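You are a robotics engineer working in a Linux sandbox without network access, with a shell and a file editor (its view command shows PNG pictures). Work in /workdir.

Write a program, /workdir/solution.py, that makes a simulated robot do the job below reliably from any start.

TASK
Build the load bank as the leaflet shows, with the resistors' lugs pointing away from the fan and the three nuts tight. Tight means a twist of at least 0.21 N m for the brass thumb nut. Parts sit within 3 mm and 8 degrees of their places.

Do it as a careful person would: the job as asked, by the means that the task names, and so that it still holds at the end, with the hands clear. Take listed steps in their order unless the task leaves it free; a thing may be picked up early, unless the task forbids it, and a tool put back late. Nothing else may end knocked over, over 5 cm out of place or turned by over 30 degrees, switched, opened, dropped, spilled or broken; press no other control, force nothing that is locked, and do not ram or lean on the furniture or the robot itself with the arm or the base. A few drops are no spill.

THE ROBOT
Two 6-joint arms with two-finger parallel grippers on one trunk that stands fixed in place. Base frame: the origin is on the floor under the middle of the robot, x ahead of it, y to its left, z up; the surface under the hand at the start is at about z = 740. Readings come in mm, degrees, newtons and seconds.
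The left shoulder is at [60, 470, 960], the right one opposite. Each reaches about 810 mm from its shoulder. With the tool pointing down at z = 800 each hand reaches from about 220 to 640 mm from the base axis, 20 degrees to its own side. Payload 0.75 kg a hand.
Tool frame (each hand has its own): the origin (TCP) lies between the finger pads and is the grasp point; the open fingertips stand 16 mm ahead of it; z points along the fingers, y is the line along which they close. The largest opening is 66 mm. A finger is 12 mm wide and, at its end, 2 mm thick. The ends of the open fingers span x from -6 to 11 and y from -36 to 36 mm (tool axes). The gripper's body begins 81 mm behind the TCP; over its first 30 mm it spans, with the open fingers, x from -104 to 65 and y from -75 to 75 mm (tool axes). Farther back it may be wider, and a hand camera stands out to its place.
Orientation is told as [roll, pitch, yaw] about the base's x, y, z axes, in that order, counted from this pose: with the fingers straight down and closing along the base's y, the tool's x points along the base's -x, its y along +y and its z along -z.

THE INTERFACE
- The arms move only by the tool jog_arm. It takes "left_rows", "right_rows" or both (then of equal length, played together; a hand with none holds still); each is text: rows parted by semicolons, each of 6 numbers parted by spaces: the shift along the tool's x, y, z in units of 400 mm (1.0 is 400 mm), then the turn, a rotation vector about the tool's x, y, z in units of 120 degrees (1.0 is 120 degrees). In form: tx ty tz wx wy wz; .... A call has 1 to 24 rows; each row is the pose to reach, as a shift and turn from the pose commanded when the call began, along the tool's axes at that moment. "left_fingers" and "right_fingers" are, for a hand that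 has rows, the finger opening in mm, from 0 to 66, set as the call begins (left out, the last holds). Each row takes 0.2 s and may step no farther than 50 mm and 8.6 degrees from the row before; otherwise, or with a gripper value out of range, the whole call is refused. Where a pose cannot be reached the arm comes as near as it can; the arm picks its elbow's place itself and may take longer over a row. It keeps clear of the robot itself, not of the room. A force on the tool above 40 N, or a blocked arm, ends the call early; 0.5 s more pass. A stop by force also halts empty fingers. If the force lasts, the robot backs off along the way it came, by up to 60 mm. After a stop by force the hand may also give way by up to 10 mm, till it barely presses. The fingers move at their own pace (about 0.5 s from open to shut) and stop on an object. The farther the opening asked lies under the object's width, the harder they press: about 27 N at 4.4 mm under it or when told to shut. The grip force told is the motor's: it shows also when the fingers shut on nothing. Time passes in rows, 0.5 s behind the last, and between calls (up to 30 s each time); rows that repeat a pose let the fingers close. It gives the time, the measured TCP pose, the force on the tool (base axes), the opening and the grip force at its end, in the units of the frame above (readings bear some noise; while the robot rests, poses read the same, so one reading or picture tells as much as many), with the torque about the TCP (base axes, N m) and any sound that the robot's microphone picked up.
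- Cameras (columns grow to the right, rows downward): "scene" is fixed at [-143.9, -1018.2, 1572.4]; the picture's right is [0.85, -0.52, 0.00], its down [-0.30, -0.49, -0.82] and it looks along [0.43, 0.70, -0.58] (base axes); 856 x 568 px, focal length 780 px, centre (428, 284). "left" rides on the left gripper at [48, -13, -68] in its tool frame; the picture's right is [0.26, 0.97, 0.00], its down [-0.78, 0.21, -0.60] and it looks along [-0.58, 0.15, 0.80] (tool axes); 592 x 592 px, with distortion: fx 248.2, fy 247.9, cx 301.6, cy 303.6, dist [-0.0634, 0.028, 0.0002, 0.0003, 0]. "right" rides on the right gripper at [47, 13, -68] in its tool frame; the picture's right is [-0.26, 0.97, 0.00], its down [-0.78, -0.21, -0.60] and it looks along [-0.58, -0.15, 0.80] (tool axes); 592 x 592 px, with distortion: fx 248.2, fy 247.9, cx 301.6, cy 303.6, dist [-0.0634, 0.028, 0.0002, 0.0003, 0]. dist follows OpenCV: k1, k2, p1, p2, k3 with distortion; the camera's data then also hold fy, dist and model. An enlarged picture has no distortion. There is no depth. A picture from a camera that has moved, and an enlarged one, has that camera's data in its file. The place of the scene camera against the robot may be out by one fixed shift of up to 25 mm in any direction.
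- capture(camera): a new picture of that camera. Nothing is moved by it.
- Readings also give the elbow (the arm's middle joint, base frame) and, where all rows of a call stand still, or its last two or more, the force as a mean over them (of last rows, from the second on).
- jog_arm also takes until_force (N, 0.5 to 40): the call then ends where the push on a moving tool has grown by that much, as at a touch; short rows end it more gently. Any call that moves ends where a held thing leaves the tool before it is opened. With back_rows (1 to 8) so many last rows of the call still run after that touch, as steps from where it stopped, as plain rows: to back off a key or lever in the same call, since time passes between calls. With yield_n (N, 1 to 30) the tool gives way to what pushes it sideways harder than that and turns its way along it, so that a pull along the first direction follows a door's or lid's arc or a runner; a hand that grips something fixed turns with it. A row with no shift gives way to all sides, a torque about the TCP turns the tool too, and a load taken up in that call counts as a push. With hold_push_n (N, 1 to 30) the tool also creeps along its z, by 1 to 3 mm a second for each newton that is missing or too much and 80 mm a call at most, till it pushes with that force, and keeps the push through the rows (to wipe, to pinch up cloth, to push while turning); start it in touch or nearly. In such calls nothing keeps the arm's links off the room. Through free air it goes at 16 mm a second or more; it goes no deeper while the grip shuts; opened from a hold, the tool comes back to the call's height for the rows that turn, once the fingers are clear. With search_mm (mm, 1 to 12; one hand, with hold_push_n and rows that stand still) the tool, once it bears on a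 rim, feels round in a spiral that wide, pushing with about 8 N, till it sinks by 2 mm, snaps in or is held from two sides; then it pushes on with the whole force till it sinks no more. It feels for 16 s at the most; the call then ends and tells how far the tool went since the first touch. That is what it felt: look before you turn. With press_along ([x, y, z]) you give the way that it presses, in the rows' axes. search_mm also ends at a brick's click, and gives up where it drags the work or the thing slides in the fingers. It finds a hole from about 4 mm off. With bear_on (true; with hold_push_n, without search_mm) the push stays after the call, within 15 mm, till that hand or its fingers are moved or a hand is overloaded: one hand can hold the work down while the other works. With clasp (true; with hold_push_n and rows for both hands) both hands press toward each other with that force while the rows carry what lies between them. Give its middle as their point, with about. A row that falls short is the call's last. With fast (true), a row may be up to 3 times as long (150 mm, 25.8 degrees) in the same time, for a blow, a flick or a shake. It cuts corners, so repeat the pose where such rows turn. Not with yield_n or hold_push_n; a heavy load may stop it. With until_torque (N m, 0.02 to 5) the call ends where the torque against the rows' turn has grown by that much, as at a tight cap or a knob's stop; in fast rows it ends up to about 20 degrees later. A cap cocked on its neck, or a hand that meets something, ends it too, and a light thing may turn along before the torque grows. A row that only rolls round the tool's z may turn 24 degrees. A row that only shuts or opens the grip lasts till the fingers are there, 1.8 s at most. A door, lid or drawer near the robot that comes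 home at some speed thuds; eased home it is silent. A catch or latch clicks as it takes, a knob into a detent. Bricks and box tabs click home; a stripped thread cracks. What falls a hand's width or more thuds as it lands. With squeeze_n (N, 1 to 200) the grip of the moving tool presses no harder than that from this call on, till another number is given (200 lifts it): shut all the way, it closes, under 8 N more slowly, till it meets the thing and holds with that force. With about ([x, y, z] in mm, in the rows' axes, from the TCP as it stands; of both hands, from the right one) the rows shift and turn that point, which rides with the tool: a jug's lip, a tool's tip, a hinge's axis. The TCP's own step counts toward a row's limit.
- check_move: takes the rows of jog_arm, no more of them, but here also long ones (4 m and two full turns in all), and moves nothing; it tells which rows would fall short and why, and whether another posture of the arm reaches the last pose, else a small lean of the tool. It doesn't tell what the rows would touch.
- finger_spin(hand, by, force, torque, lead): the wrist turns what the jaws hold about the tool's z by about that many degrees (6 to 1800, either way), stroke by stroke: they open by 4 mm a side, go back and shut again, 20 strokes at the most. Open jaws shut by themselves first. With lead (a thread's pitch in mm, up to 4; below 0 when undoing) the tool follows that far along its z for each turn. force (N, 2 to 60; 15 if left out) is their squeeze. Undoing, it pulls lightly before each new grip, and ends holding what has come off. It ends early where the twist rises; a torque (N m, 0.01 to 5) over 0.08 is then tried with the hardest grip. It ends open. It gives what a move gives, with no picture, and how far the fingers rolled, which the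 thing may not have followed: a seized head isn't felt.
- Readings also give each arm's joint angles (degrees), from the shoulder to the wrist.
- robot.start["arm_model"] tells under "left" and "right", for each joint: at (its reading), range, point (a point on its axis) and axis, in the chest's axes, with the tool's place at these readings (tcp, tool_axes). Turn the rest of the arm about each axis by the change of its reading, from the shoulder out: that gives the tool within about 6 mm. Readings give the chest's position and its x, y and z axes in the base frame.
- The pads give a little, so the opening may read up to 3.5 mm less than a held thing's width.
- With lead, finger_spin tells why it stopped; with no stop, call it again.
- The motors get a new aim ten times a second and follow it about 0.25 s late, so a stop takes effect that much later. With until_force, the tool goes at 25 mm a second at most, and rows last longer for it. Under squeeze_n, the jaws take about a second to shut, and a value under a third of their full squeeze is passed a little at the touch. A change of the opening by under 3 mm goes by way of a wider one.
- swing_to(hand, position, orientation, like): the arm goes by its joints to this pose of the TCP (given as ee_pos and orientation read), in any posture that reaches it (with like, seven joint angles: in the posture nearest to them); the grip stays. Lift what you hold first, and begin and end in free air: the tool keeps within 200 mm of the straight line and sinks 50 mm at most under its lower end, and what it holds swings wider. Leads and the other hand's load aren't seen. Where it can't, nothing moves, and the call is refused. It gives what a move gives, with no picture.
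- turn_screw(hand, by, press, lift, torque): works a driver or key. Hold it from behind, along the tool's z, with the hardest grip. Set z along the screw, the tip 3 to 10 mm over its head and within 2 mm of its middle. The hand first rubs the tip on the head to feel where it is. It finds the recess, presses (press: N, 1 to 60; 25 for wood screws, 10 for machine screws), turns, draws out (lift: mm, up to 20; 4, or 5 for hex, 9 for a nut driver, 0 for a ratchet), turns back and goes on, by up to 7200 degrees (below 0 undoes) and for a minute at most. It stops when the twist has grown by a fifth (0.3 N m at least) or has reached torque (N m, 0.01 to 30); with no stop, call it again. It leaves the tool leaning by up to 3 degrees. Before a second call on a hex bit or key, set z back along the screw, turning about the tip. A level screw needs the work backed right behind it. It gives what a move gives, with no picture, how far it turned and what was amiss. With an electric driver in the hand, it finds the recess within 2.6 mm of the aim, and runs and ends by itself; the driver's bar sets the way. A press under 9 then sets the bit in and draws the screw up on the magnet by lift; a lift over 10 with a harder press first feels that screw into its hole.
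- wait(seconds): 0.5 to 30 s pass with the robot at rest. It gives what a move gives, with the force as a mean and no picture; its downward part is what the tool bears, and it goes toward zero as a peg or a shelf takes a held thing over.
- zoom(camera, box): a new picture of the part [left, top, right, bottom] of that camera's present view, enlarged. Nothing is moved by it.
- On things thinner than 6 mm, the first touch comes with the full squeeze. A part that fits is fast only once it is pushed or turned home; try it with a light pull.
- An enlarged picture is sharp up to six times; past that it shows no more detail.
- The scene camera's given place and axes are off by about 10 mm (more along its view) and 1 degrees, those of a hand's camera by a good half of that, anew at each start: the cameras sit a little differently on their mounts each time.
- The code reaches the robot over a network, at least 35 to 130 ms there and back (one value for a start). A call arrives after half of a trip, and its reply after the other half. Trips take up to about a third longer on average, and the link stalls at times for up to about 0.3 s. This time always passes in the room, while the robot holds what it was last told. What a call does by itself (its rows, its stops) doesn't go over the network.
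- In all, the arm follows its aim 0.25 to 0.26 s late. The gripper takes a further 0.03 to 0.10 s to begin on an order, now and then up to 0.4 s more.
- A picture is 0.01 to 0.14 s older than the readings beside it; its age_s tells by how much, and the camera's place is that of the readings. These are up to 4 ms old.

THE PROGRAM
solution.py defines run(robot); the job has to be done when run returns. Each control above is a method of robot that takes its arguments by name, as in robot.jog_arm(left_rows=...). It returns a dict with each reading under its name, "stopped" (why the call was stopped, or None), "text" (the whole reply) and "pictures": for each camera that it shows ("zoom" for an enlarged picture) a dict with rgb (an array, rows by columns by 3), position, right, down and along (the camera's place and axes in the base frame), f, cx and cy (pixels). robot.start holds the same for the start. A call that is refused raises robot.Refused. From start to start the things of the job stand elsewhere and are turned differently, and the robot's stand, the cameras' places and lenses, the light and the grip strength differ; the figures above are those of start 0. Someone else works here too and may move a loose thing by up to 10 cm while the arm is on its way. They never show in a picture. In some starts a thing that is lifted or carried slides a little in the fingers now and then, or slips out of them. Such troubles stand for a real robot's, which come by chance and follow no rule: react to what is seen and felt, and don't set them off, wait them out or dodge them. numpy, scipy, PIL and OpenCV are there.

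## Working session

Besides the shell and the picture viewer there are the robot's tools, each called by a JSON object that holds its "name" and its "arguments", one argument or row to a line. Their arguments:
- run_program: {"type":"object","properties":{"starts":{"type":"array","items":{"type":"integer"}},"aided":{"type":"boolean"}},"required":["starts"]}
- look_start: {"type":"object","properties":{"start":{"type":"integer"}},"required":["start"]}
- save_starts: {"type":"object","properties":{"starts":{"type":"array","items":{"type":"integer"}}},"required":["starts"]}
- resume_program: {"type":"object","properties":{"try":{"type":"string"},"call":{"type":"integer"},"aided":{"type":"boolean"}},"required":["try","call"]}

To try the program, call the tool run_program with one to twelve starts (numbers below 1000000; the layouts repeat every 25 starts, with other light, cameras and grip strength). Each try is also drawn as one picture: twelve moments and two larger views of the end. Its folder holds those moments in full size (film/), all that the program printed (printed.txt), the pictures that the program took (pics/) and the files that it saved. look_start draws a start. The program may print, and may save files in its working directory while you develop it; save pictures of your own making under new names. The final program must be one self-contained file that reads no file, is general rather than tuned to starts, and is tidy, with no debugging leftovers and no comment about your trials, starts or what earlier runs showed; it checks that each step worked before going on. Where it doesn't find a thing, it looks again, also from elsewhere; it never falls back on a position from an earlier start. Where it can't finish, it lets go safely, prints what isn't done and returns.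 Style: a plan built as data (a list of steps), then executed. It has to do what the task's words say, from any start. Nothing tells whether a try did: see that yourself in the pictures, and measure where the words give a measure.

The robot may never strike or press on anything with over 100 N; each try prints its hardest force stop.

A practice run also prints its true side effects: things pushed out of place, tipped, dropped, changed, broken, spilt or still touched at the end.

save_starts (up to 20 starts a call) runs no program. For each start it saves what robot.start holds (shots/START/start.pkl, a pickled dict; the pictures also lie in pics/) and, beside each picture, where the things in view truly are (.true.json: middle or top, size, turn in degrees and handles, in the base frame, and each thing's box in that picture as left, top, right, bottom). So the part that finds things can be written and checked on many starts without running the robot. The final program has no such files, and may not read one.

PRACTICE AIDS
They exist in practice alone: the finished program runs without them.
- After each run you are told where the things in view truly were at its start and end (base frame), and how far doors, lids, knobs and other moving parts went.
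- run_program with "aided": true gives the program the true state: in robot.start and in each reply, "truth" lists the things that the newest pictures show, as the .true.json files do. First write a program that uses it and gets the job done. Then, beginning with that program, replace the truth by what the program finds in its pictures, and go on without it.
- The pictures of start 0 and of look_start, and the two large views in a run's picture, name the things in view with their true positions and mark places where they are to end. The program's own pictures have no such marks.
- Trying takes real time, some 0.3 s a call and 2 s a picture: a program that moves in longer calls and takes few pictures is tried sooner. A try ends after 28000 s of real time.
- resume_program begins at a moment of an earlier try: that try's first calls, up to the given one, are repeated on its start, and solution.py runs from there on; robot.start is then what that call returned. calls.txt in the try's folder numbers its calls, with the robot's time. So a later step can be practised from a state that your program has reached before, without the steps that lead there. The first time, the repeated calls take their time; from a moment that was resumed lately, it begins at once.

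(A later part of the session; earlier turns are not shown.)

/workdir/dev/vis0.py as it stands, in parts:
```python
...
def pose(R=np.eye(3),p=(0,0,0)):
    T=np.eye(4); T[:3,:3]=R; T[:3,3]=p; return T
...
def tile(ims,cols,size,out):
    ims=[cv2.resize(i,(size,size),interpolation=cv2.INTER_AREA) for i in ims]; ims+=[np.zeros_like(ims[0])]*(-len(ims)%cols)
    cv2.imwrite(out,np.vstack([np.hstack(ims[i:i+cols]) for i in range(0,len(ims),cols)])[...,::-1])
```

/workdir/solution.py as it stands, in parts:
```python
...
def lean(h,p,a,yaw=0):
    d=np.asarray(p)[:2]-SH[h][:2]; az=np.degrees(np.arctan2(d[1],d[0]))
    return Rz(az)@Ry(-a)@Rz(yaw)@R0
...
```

View /workdir/pics/m.png

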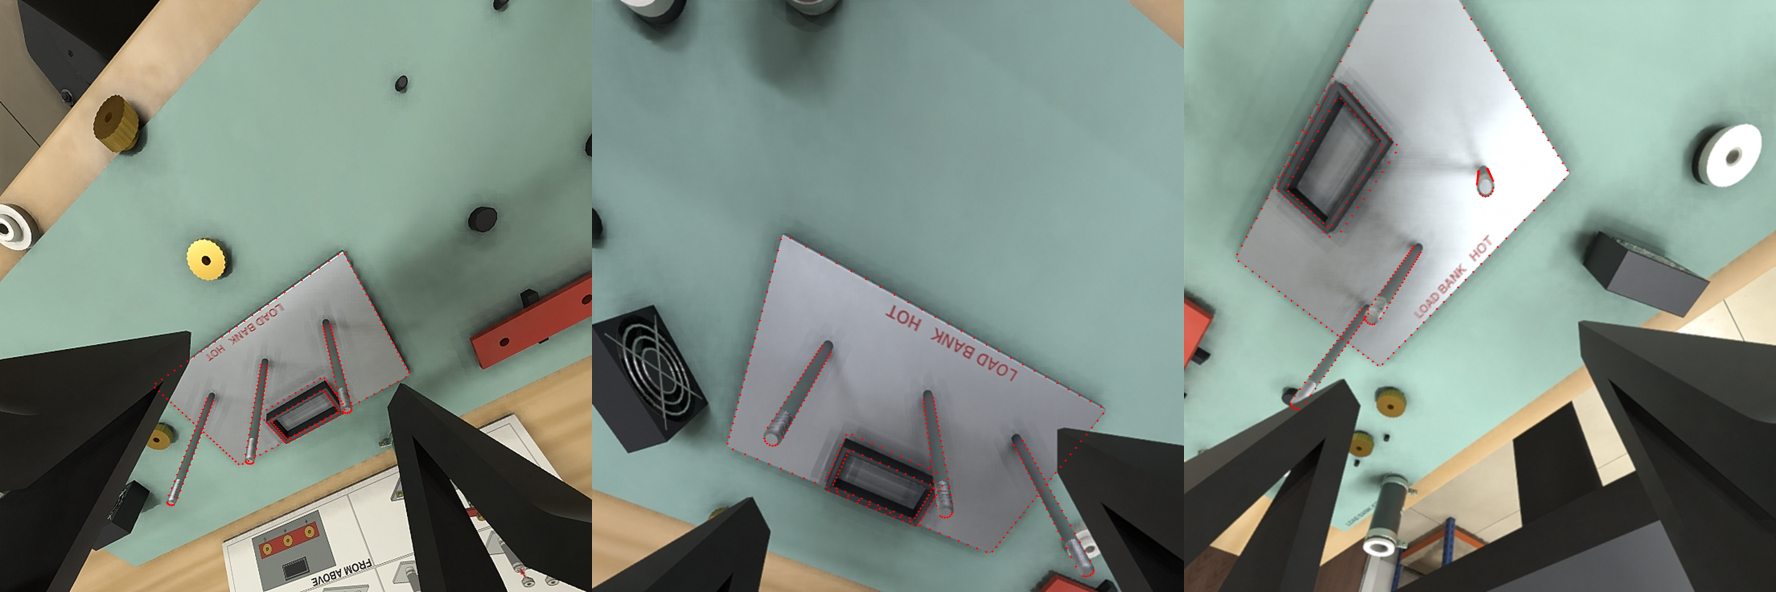

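```bash
cd /workdir
mkdir -p src; cat > src/10_geom.py <<'E'
import itertools

import cv2
import numpy as np
from scipy.spatial import ConvexHull
from scipy.spatial.transform import Rotation

# ======================================================================================
# Geometry. Millimetres and degrees; a pose is a 4 x 4 matrix, and most helpers also take
# stacks of them.
# ======================================================================================

X, Y, Z = np.eye(3)
inv = np.linalg.inv
norm = np.linalg.norm


def unit(v):
    v = np.asarray(v, float)
    return v / np.maximum(norm(v, axis=-1, keepdims=True), 1e-12)


def shift(*p):
    """Pure translation, by three numbers or by (a stack of) vectors."""
    p = np.asarray(p[0] if len(p) == 1 else p, float)
    T = np.tile(np.eye(4), p.shape[:-1] + (1, 1))
    T[..., :3, 3] = p
    return T


def turn(axis, angle=1.0):
    """Pure rotation by the rotation vector axis * angle."""
    v = np.radians(np.asarray(angle, float)[..., None] * axis)
    T = np.tile(np.eye(4), v.shape[:-1] + (1, 1))
    T[..., :3, :3] = Rotation.from_rotvec(v.reshape(-1, 3)).as_matrix().reshape(v.shape + (3,))
    return T


def rotvec(T):
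    return np.degrees(Rotation.from_matrix(T[..., :3, :3]).as_rotvec())


def place(T):
    return T[..., :3, 3]


def apply(T, points):
    return np.asarray(points, float) @ np.swapaxes(T[..., :3, :3], -1, -2) + (
        place(T) if T.ndim == 2 else place(T)[..., None, :])


def nudge(T, twist):
    """T shifted by twist[:3] and turned about its own origin by twist[3:], in outer axes."""
    out = turn(np.asarray(twist[3:], float)) @ T
    out[..., :3, 3] = place(T) + twist[:3]
    return out


def difference(A, B):
    """The twist that nudges B onto A."""
    return np.r_[place(A) - place(B), rotvec(A @ inv(B))]


def angle_between(a, b):
    return np.degrees(np.arccos(np.clip(np.sum(unit(a) * unit(b), axis=-1), -1, 1)))


def swing(a, b):
    """The shortest rotation that takes direction a to direction b."""
    return turn(unit(np.cross(a, b)), angle_between(a, b))


def heading(v):
    return np.degrees(np.arctan2(v[..., 1], v[..., 0]))


def wrap(angle):
    return (angle + 180) % 360 - 180


class Hull:
    """A convex solid, kept as its corners and its faces' planes."""

    def __init__(self, corners):
        self.corners = np.asarray(corners, float)
        self.planes = np.unique(ConvexHull(self.corners).equations.round(5), axis=0)
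        self.low, self.high = self.corners.min(0), self.corners.max(0)

    def distance(self, points):
        """Distance of the points from the solid (a lower bound; negative inside)."""
        return (points @ self.planes[:, :3].T + self.planes[:, 3]).max(-1)

    def hides(self, points, eye, grow):
        """Whether the solid, grown a little, lies between each point and the eye."""
        a = points @ self.planes[:, :3].T + self.planes[:, 3] - grow
        b = self.planes[:, :3] @ eye + self.planes[:, 3] - grow
        t = a / np.where(np.abs(a - b) < 1e-9, 1e-9, a - b)
        enter = np.where(a > 0, np.where(b > 0, 2, t), 0).max(-1)
        leave = np.where((a <= 0) & (b > 0), t, 1).min(-1)
        return enter < leave


def box(x0, x1, y0, y1, z0, z1):
    return Hull(list(itertools.product((x0, x1), (y0, y1), (z0, z1))))


def ring_points(r, z, n, x=0.0, y=0.0):
    t = np.arange(n) * 2 * np.pi / n
    return np.c_[x + r * np.cos(t), y + r * np.sin(t), np.full(n, float(z))]


def drum(r, z0, z1, x=0.0, y=0.0, sides=16):
    return Hull(np.r_[ring_points(r, z0, sides, x, y), ring_points(r, z1, sides, x, y)])


# An edge sample is a row: point (3), tangent (3), direction of the brighter side (3, or 0).

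def line(a, b, n, bright=(0, 0, 0)):
    a, b = np.asarray(a, float), np.asarray(b, float)
    t = (np.arange(n) + 0.5) / n
    return np.c_[a + np.outer(t, b - a), np.tile(unit(b - a), (n, 1)), np.tile(bright, (n, 1))]


def rim(r, z, n, bright=0, x=0.0, y=0.0):
    """A circle about z; bright is -1 where its inside is the brighter side, 1 for the outside."""
    out = ring_points(1, 0, n)
    return np.c_[ring_points(r, z, n, x, y), np.cross(Z, out), bright * out]


def outline(x0, x1, y0, y1, z, spacing):
    c = np.array([(x0, y0, z), (x1, y0, z), (x1, y1, z), (x0, y1, z)], float)
    return np.concatenate([line(a, b, max(3, int(norm(b - a) / spacing)))
                           for a, b in zip(c, np.roll(c, -1, 0))])


def box_edges(x0, x1, y0, y1, z0, z1, spacing):
    posts = [line((x, y, z0), (x, y, z1), max(2, int((z1 - z0) / spacing)))
             for x in (x0, x1) for y in (y0, y1)]
    return np.concatenate(posts + [outline(x0, x1, y0, y1, z, spacing) for z in (z0, z1)])


def moved(T, edges):
    R = T[:3, :3].T
    return np.c_[apply(T, edges[:, :3]), edges[:, 3:6] @ R, edges[:, 6:9] @ R]


class Shape:
    """A rigid thing: convex solids, sharp edges, and tubes (x, y, r, z0, z1, samples) whose
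    outline depends on where they are seen from."""

    def __init__(self, hulls, edges=(), tubes=(), spacing=6.0):
        self.hulls, self.tubes = list(hulls), tubes
        self.sharp = np.concatenate(edges) if len(edges) else np.zeros((0, 9))
        self.corners = np.concatenate([h.corners for h in self.hulls])
        self.middle = (self.corners.min(0) + self.corners.max(0)) / 2
        self.radius = norm(self.corners - self.middle, axis=1).max()
        self.points = np.concatenate([self.skin(h, spacing) for h in self.hulls])

    @staticmethod
    def skin(hull, spacing):
        """The corners, and points spread over the surface."""
        axes = [np.linspace(a, b, int(np.ceil((b - a) / spacing)) + 1)
                for a, b in zip(hull.low, hull.high)]
        grid = np.stack(np.meshgrid(*axes), -1).reshape(-1, 3)
        depth = hull.distance(grid)
        return np.r_[hull.corners, grid[(depth < 0.01) & (depth > -0.6 * spacing)]]

    def distance(self, points):
        return np.min([h.distance(points) for h in self.hulls], axis=0)

    def hides(self, points, eye, grow):
        return np.any([h.hides(points, eye, grow) for h in self.hulls], axis=0)

    def edges(self, eye):
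        """The edge samples that show from the eye (in the shape's own frame)."""
        found = [self.sharp]
        for x, y, r, z0, z1, n in self.tubes:
            away = eye[:2] - (x, y)
            if norm(away) > 1.2 * r:
                for side in (-1, 1):
                    a = np.arctan2(away[1], away[0]) + side * np.arccos(r / norm(away))
                    px, py = x + r * np.cos(a), y + r * np.sin(a)
                    found.append(line((px, py, z0), (px, py, z1), n))
        edges = np.concatenate(found)
        return edges[~self.hides(edges[:, :3], eye, -0.25)]
E
cat > dev/a8.py <<'E'
import sys,pickle; exec(open('/workdir/src/10_geom.py').read())
import vis0 as V
from scipy.optimize import least_squares
np.set_printoptions(precision=2,suppress=True,linewidth=200)
def bush(g):
    fh,sr,cr,hr,ch=g
    return Shape([drum(15,0,fh,sides=32),drum(sr,fh,17,sides=32)],[rim(15,0,48),rim(15,fh,48),rim(sr,17,32),rim(cr,17,24),rim(cr,0,24)],[(0,0,15,1,fh-1,4)],spacing=30)
def nut(g):
    hz,hr,br=g
    return Shape([drum(13.7,hz,15,sides=32),drum(br,0,hz)],[rim(13.7,hz,48),rim(13.7,15,48),rim(hr,15,24)],[(0,0,13.7,hz+1,14,4)],spacing=30)
ims=[]
for st in(25,50):
    L=pickle.load(open(f'/workdir/runs/006_start{st}/log.pkl','rb'))
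    for e in L:
        if e['tag'] in('bush','nut','black','brown','bar'):
            print(st,e['tag'],e['h'],e['pic']['f'],end='; ')
L=pickle.load(open(f'/workdir/runs/006_start50/log.pkl','rb'))
ims=[e['pic']['rgb'] for e in L if e['tag'] in('bush','black','brown','bar')]
V.tile(ims,3,592,'/workdir/pics/m.png')
E
cd dev; python3 a8.py
```

```text
25 bush left 1053.9; 25 black left 1044.3; 25 bar left 305.5; 25 bush right 1313.1; 25 nut right 1426.4; 25 nut right 1374.0; 25 brown right 708.8; 25 brown right 721.3; 50 bush left 1047.4; 50 black left 1046.8; 50 bar left 299.1; 50 bush right 1323.2; 50 nut right 1428.8; 50 nut right 1350.3; 50 brown right 705.3; 50 brown right 717.4; 
```

View /workdir/pics/m.png

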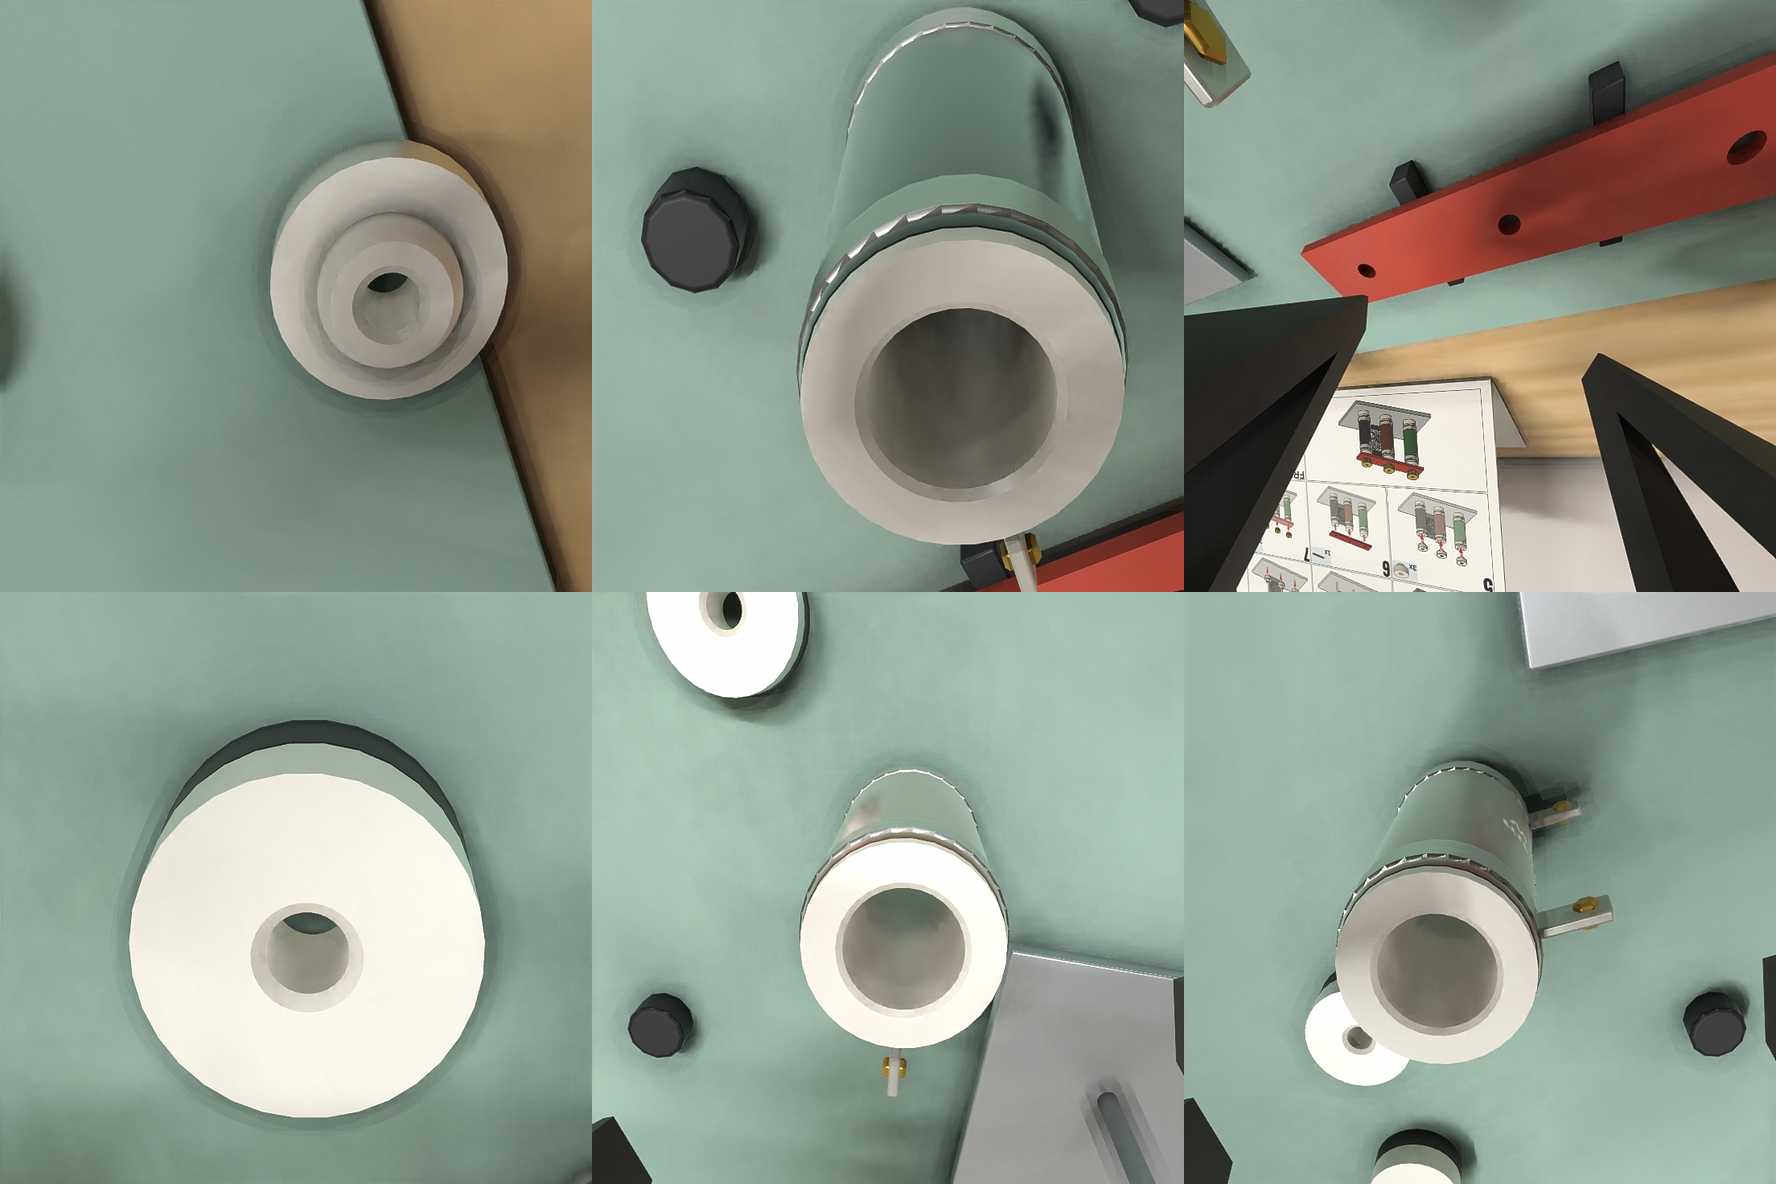

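```bash
cd /workdir; cat > src/20_kit.py <<'E'


# ======================================================================================
# The kit. Its frame has the origin on the board under the middle of the base; x points
# from the rods to the fan, z up. A part's frame stands at the middle of its underside.
# ======================================================================================

PLATE, ROD_TOP, ROD_X, ROD_Y, POCKET_X, POCKET_TOP = 10.0, 140.0, -25.0, (65, 0, -65), 42.0, 22.0
BOARD_X, BOARD_Y, TABLE = (-200, 150), (-390, 390), -8.0
FLANGE, BUSH_HEIGHT, TUBE_HEIGHT, BAR_HEIGHT, NUT_HEIGHT, HUB = 10.0, 17.0, 90.0, 6.0, 15.0, 4.0
LUG_Z, LUG_SCREW = (9.5, 80.5), 23.5

BUSH = Shape(
    [drum(15, 0, FLANGE, sides=24), drum(8.7, FLANGE, BUSH_HEIGHT - 1)],
    [rim(15, 0, 40), rim(15, FLANGE, 40), rim(8.7, BUSH_HEIGHT - 1.2, 16),
     rim(4.8, 0, 14, 1), rim(4.8, BUSH_HEIGHT, 10, 1)],
    [(0, 0, 15, 1, FLANGE - 1, 3)])
NUT = Shape(
    [drum(13.7, HUB, NUT_HEIGHT, sides=24), drum(7, 0, HUB)],
    [rim(13.65, HUB, 48), rim(13.65, NUT_HEIGHT, 48), rim(3.1, NUT_HEIGHT, 14), rim(7, 0, 16)],
    [(0, 0, 13.8, HUB + 1, NUT_HEIGHT - 1, 4)])
RESISTOR = Shape(
    [drum(15, 0, TUBE_HEIGHT, sides=24), drum(16, 3, TUBE_HEIGHT - 3, sides=24)]
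    + [box(16, 29, -1.5, 1.5, z - 4, z + 4) for z in LUG_Z],
    [rim(15, z, 40, -1) for z in (0, TUBE_HEIGHT)] + [rim(10, z, 24, 1) for z in (0, TUBE_HEIGHT)]
    + [rim(16.4, z, 20) for z in (5.5, 13.5, 76.5, 84.5)]
    + [box_edges(16.5, 29, -1.5, 1.5, z - 4, z + 4, 3) for z in LUG_Z],
    [(0, 0, 16, 15, 75, 12)], spacing=8)
FAN = Shape([box(-12.5, 12.5, -30, 30, 0, 60)], [box_edges(-12.5, 12.5, -30, 30, 0, 60, 3)])
BAR = Shape(
    [box(-17, 17, -88, 88, 0, BAR_HEIGHT)],
    [box_edges(-17, 17, -88, 88, 0, BAR_HEIGHT, 5)] + [rim(4, BAR_HEIGHT, 20, y=y) for y in ROD_Y])

POCKET = [box(24.6, 59.4, s * 30.8, s * 35.4, PLATE, POCKET_TOP) for s in (-1, 1)] + [
    box(x, x + 4.2, -35.4, 35.4, PLATE, POCKET_TOP) for x in (24.6, 55.2)]
BASE = Shape(
    [box(-65, 65, -105, 105, 0, PLATE)] + POCKET
    + [drum(3, PLATE, ROD_TOP, ROD_X, y, sides=8) for y in ROD_Y],
    [outline(-64.6, 64.6, -104.5, 104.5, PLATE, 6),
     outline(24.6, 59.4, -35.4, 35.4, PLATE, 5), outline(24.6, 59.4, -35.4, 35.4, POCKET_TOP, 5)]
    + [rim(2.6, ROD_TOP, 12, x=ROD_X, y=y) for y in ROD_Y],
    [(ROD_X, y, 2.97, z0, z1, n) for y in ROD_Y for z0, z1, n in ((14, 116, 14), (118, 139, 8))])
BOARD = Shape([box(*BOARD_X, *BOARD_Y, TABLE, 0)], [outline(*BOARD_X, *BOARD_Y, 0, 14)], spacing=900)
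KIT = Shape(BASE.hulls + BOARD.hulls, [BASE.sharp, BOARD.sharp], BASE.tubes, spacing=900)


def finger_edges(width):
    """The straight edges that outline the fingers in their hand's camera (tool frame)."""
    edges = []
    for s in (-1, 1):
        y = s * width / 2
        edges += [line((7.64, y + s * 1.99, 16.25), (13.97, y + s * 15.63, -15), 20),
                  line((7.64, y, 16.25), (-2.23, y, 16.25), 10),
                  line((-2.23, y, 16.25), (-13.38, y + s * 3.09, -15), 20)]
    return edges


def finger_hulls(width):
    section = [(16.25, -2.3, 7.7, 0, 2), (-15, -13.4, 14, 3.1, 15.7), (-36, -21, 25, 5, 25),
               (-52, -27, 25, 6.6, 28), (-80, -25, 16, 9, 28)]
    return [Hull([(x, s * (width / 2 + y), z) for z, x0, x1, y0, y1 in part
                  for x in (x0, x1) for y in (y0, y1)])
            for s in (-1, 1) for part in (section[:2], section[1:])]


def fingers(width):
    return Shape(finger_hulls(width), finger_edges(width), spacing=900)


def hand_shape(width, camera_y):
    """Fingers, rail, wrist, the camera on its stalk and the bracket opposite (tool frame)."""
    return Shape(finger_hulls(width) + [
        box(-28, 19, -76, 76, -106, -78), box(-32, 32, -32, 32, -215, -106),
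        box(42, 66, camera_y - 12, camera_y + 12, -89, -62),
        box(19, 45, camera_y - 6, camera_y + 6, -98, -78),
        box(-105, -55, -24, 24, -146, -94), box(-55, -28, -14, 14, -135, -106)], spacing=14)
E
cat > src/30_vision.py <<'E'


# ======================================================================================
# Vision: shapes are fitted to the edges in a picture.
# ======================================================================================

def information(*sigmas):
    return np.diag(1 / np.square(np.array(sigmas, float)))


class Picture:
    """A picture with its camera's lens and the best known pose of that camera."""

    def __init__(self, data, pose):
        self.rgb, self.pose = np.asarray(data["rgb"], np.uint8), pose
        self.focal = np.array([data["f"], data.get("fy", data["f"])], float)
        self.centre = np.array([data["cx"], data["cy"]], float) - 0.5
        self.distortion = data.get("dist")
        self.size = np.array(self.rgb.shape[1::-1])
        self.lab = cv2.cvtColor(self.rgb.astype(np.float32) / 255, cv2.COLOR_RGB2Lab)
        self.blockers = []
        self.blurred = {}

    @property
    def eye(self):
        return place(self.pose)

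    def project(self, points):
        local = (points - self.eye) @ self.pose[:3, :3]
        u = local[..., :2] / np.maximum(local[..., 2:], 1e-3)
        if self.distortion is not None:
            k1, k2, p1, p2, k3 = self.distortion
            a, b = u[..., :1], u[..., 1:]
            r2 = np.minimum(a * a + b * b, 9)
            u = u * (1 + r2 * (k1 + r2 * (k2 + r2 * k3))) + np.concatenate(
                [2 * p1 * a * b + p2 * (r2 + 2 * a * a), p1 * (r2 + 2 * b * b) + 2 * p2 * a * b], -1)
        return np.clip(u * self.focal + self.centre, -3e4, 3e4)

    def shows(self, points, border=4):
        """Whether the points are inside the frame and behind none of the known blockers."""
        u = self.project(points)
        seen = np.all((u > border) & (u < self.size - 1 - border), -1)
        for shape, T, grow in self.blockers:
            back = inv(T)
            local, eye = apply(back, points), apply(back, self.eye)
            rays = unit(local - eye)
            near = seen & (norm(np.cross(shape.middle - eye, rays), axis=-1) < shape.radius + grow)
            if near.any():
                seen[near] = ~shape.hides(local[near], eye, grow)
        return seen

    def scale(self, point):
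        """Pixels per millimetre at a point."""
        return self.focal[0] / max(30.0, (point - self.eye) @ self.pose[:3, 2])

    def smooth(self, sigma):
        level = max(0, int(round(2 * np.log2(max(sigma, 0.7) / 0.7))))
        if level not in self.blurred:
            self.blurred[level] = cv2.GaussianBlur(self.lab, (0, 0), 0.7 * 2 ** (level / 2))
        return self.blurred[level]

    def edges(self, shape, T):
        """The shape's visible edge samples: points, pixels, normals in the picture and the
        side of those that is brighter."""
        edges = moved(T, shape.edges(apply(inv(T), self.eye)))
        edges = edges[self.shows(edges[:, :3])]
        points = edges[:, :3]
        u = self.project(points)
        normals = unit(self.project(points + 0.01 * edges[:, 3:6]) - u)[:, ::-1] * (1, -1)
        bright = np.sign(np.sum((self.project(points + 0.01 * edges[:, 6:9]) - u) * normals, 1))
        return points, u, normals, bright


def sample(image, u, interpolation=cv2.INTER_LINEAR):
    """The image's values at a stack of pixels."""
    flat = np.asarray(u, np.float32).reshape(-1, 2)
    rows = np.resize(flat, (-(-len(flat) // 512), 512, 2))
    values = cv2.remap(image, rows, None, interpolation, borderMode=cv2.BORDER_REPLICATE)
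    return values.reshape((-1,) + image.shape[2:])[:len(flat)].reshape(u.shape[:-1] + image.shape[2:])


def match_edges(picture, u, normals, bright, reach):
    """For each sample, the offset of the likeliest edge along its normal, and its contrast."""
    pitch = max(1.0, reach / 8)
    offsets = np.arange(-int(reach / pitch) - 2, int(reach / pitch) + 3) * pitch
    along = normals[:, ::-1] * (1, -1)
    grid = (u[:, None, None] + offsets[:, None, None] * normals[:, None, None]
            + np.array([-1.5, 0, 1.5])[:, None] * pitch * along[:, None, None])
    profile = sample(picture.smooth(0.7 * pitch), grid).mean(2)
    step = profile[:, 2:] - profile[:, :-2]
    contrast = norm(step, axis=2) * np.where(step[..., 0] * bright[:, None] < 0, 0.15, 1)
    before, here, after = contrast[:, :-2], contrast[:, 1:-1], contrast[:, 2:]
    offsets = offsets[2:-2]
    peaks = np.where((here >= after) & (here > before), here, 0)
    k = np.argmax(np.sqrt(peaks) * np.exp(-0.5 * (offsets / (0.6 * reach)) ** 2), 1)
    i = np.arange(len(u))
    bend = np.minimum(before[i, k] - 2 * here[i, k] + after[i, k], -1e-6)
    fine = np.clip(0.5 * (before[i, k] - after[i, k]) / bend, -0.5, 0.5)
    return offsets[k] + fine * pitch, peaks[i, k]


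class Fit:
    """A fitted pose, what the picture alone tells about it (as an information matrix and the
    pull that goes with it), and the share and number of edge samples that were found."""

    def __init__(self, pose, info=np.zeros((6, 6)), pull=np.zeros(6), quality=0.0, count=0):
        self.pose, self.info, self.pull, self.quality, self.count = pose, info, pull, quality, count


def fit_shape(picture, shape, T, expected, prior, reaches=(2.5, 1.6, 1.0, 0.6, 0.4, 0.4)):
    """Fits the pose from T on, held toward the expected pose by the prior information."""
    result = Fit(T)
    for reach_mm in reaches:
        points, u, normals, bright = picture.edges(shape, T)
        if len(points) < 12:
            return Fit(T)
        scale = picture.scale(points.mean(0))
        reach = max(3.0, reach_mm * scale)
        offset, contrast = match_edges(picture, u, normals, bright, reach)
        weight = np.clip((contrast - 1.2) / 4, 0, 1)
        slope = np.stack([np.sum((picture.project(points + 0.01 * a) - u) * normals, 1) / 0.01
                          for a in (X, Y, Z)], 1)
        J = np.c_[slope, np.radians(np.cross(points - place(T), slope))]
        variance = (0.3 + 0.05 * scale) ** 2 * max(1, len(u) / 30)
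        twist, spread = np.zeros(6), max(0.5, reach / 5)
        for width in (3, 1.5, 1, 1):
            w = weight / (1 + ((offset - J @ twist) / (width * spread)) ** 2) / variance
            info = J.T @ (w[:, None] * J)
            twist = np.linalg.solve(info + prior, J.T @ (w * offset) + prior @ difference(expected, T))
        T = nudge(T, twist)
        left = offset - J @ twist
        found = weight * (np.abs(left) < 0.8 + 0.15 * scale)
        result = Fit(T, info, J.T @ (w * left), found.mean(), found.sum())
    return result


def scan(picture, shape, poses, reach, grain):
    """Slides each pose over the picture by up to reach (mm), in steps of grain (mm). Gives
    (score, pose) for each, the best first."""
    middle = apply(poses[0], shape.middle)
    scale = picture.scale(middle)
    pitch = max(1.0, grain * scale)
    smooth = picture.smooth(0.7 * pitch)
    gradient = [cv2.Sobel(smooth, -1, *order) * (pitch / 4) for order in ((1, 0), (0, 1))]
    n = int(reach * scale / pitch)
    steps = np.mgrid[-n:n + 1, -n:n + 1].reshape(2, -1).T * pitch
    steps = steps[norm(steps, axis=1) <= (n + 0.5) * pitch]
    results = []
    for T in poses:
        points, u, normals, bright = picture.edges(shape, T)
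        if len(points) < 12:
            continue
        keep = np.linspace(0, len(u) - 1, min(len(u), 130)).astype(int)
        nx, ny = normals[keep, :1].astype(np.float32), normals[keep, 1:].astype(np.float32)
        gx, gy = (sample(g, u[keep] + steps[:, None], cv2.INTER_NEAREST) for g in gradient)
        across, along = gx * nx + gy * ny, gx * ny - gy * nx
        response = norm(across, axis=2) * np.where(across[..., 0] * bright[keep] < 0, 0.15, 1)
        scores = np.tanh(np.maximum(response - norm(along, axis=2), 0) / 6).mean(1)
        best = np.argmax(scores - 0.03 * (norm(steps, axis=1) / (n * pitch + 1)) ** 2)
        depth = (points.mean(0) - picture.eye) @ picture.pose[:3, 2]
        results.append((scores[best], shift(picture.pose[:3, :2] @ steps[best]
                                            * depth / picture.focal[0]) @ T))
    return sorted(results, key=lambda r: -r[0])
E
cat > dev/load.py <<'E'
import glob,pickle,sys,time
for f in sorted(glob.glob('/workdir/src/*.py')): exec(compile(open(f).read(),f,'exec'))
np.set_printoptions(precision=2,suppress=True,linewidth=200)
def draw(pic,items,label=''):
    im=cv2.resize(pic.rgb,None,fx=2,fy=2,interpolation=cv2.INTER_CUBIC)
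    for k,(shape,T) in enumerate(items):
        for u in pic.edges(shape,T)[1]: cv2.circle(im,(int((u[0]*2+.5)*16),int((u[1]*2+.5)*16)),36,[(255,0,0),(0,0,255),(255,0,255)][k%3],-1,cv2.LINE_AA,4)
    cv2.putText(im,label,(8,40),0,1.3,(255,255,0),3)
    return im
def tile(ims,cols,size,out='/workdir/pics/m.png'):
    ims=[cv2.resize(i,(size,size),interpolation=cv2.INTER_AREA) for i in ims]; ims+=[np.zeros_like(ims[0])]*(-len(ims)%cols)
    cv2.imwrite(out,np.vstack([np.hstack(ims[i:i+cols]) for i in range(0,len(ims),cols)])[...,::-1])
def given(d):
    U,_,V=np.linalg.svd(np.c_[d['right'],d['down'],d['along']]); T=shift(d['position']); T[:3,:3]=U@V; return T
E
cat > dev/a9.py <<'E'
exec(open('/workdir/dev/load.py').read())
ims=[]
for st in(50,25,0):
    L=pickle.load(open(f'/workdir/runs/006_start{st}/log.pkl','rb'))
    tr=[('bush',(409,192,748),0,0),('black',(509,53,748),0,0),('bar',(595,60,760),0,0),('fan',(540,-499,748),46,0),('fan',(540,-499,748),46,0),('fan',(540,-499,748),46,0),('bush',(395,-370,767),0,180),('nut',(323,-145,748),0,0),('nut',(312,-209,745),0,-40),('brown',(440,-326,748),5,0),('brown',(440,-326,748),5,0)]
    es=[e for e in L if e['tag'] in('bush','nut','black','brown','bar','fan')]
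    for e,(n,p,yaw,tilt) in zip(es,tr):
        S={'bush':BUSH,'nut':NUT,'bar':BAR,'fan':FAN}.get(n,RESISTOR)
        pic=Picture(e['pic'],given(e['pic'])); t=time.time()
        T0=shift(p)@turn(Z,yaw)@turn(Y,tilt)
        hy=[shift(0,0,dz)@T0@turn(Z,a) for dz in(-10,0,10) for a in((-4,0,4) if n in('fan','bar') else (-12,-6,0,6,12) if S is RESISTOR else (0,))]
        sc=scan(pic,S,hy,20,.8); f=fit_shape(pic,S,sc[0][1],sc[0][1],information(8,8,8,4,4,6))
        print(st,n,'scan %.2f q %.2f n %d'%(sc[0][0],f.quality,f.count),difference(f.pose,T0),np.sqrt(np.diag(inv(f.info+np.eye(6)*1e-4))),'%.2fs'%(time.time()-t))
        if st==50: ims.append(draw(pic,[(S,f.pose)]))
tile(ims,4,450)
E
python3 dev/a9.py | head -22
```

```text
50 bush scan 0.82 q 0.80 n 71 [-1.38 13.38  9.34  1.27  0.89 -0.  ] [ 0.08  0.05  0.2   1.5   2.26 99.93] 0.12s
50 black scan 0.47 q 0.25 n 37 [-5.58 12.78 -5.46  0.39  1.11 -7.3 ] [0.15 0.17 0.36 0.13 0.11 0.32] 0.40s
50 bar scan 0.65 q 0.57 n 94 [-0.86  6.77  2.    2.81 -0.51  0.97] [0.22 0.27 0.32 0.38 0.57 0.2 ] 0.22s
50 fan scan 0.65 q 0.87 n 123 [-0.72  0.22 10.8   1.29 -2.63 -1.59] [0.08 0.07 0.16 0.09 0.1  0.07] 0.25s
50 fan scan 0.73 q 0.75 n 87 [ 1.38  3.41  9.95 -0.02  1.15 -3.8 ] [0.1  0.07 0.12 0.1  0.11 0.11] 0.22s
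50 fan scan 0.66 q 1.00 n 116 [ 1.35 -4.33 11.08  0.62 -1.67 -2.77] [0.06 0.06 0.1  0.08 0.08 0.07] 0.23s
50 bush scan 0.96 q 1.00 n 77 [-3.43  0.82 10.81  1.22 -1.42  0.  ] [ 0.04  0.03  0.12  2.5   2.14 99.91] 0.08sTraceback (most recent call last):
  File "/workdir/dev/a9.py", line 12, in <module>
    sc=scan(pic,S,hy,20,.8); f=fit_shape(pic,S,sc[0][1],sc[0][1],information(8,8,8,4,4,6))
                                               ~~^^^
IndexError: list index out of range
```

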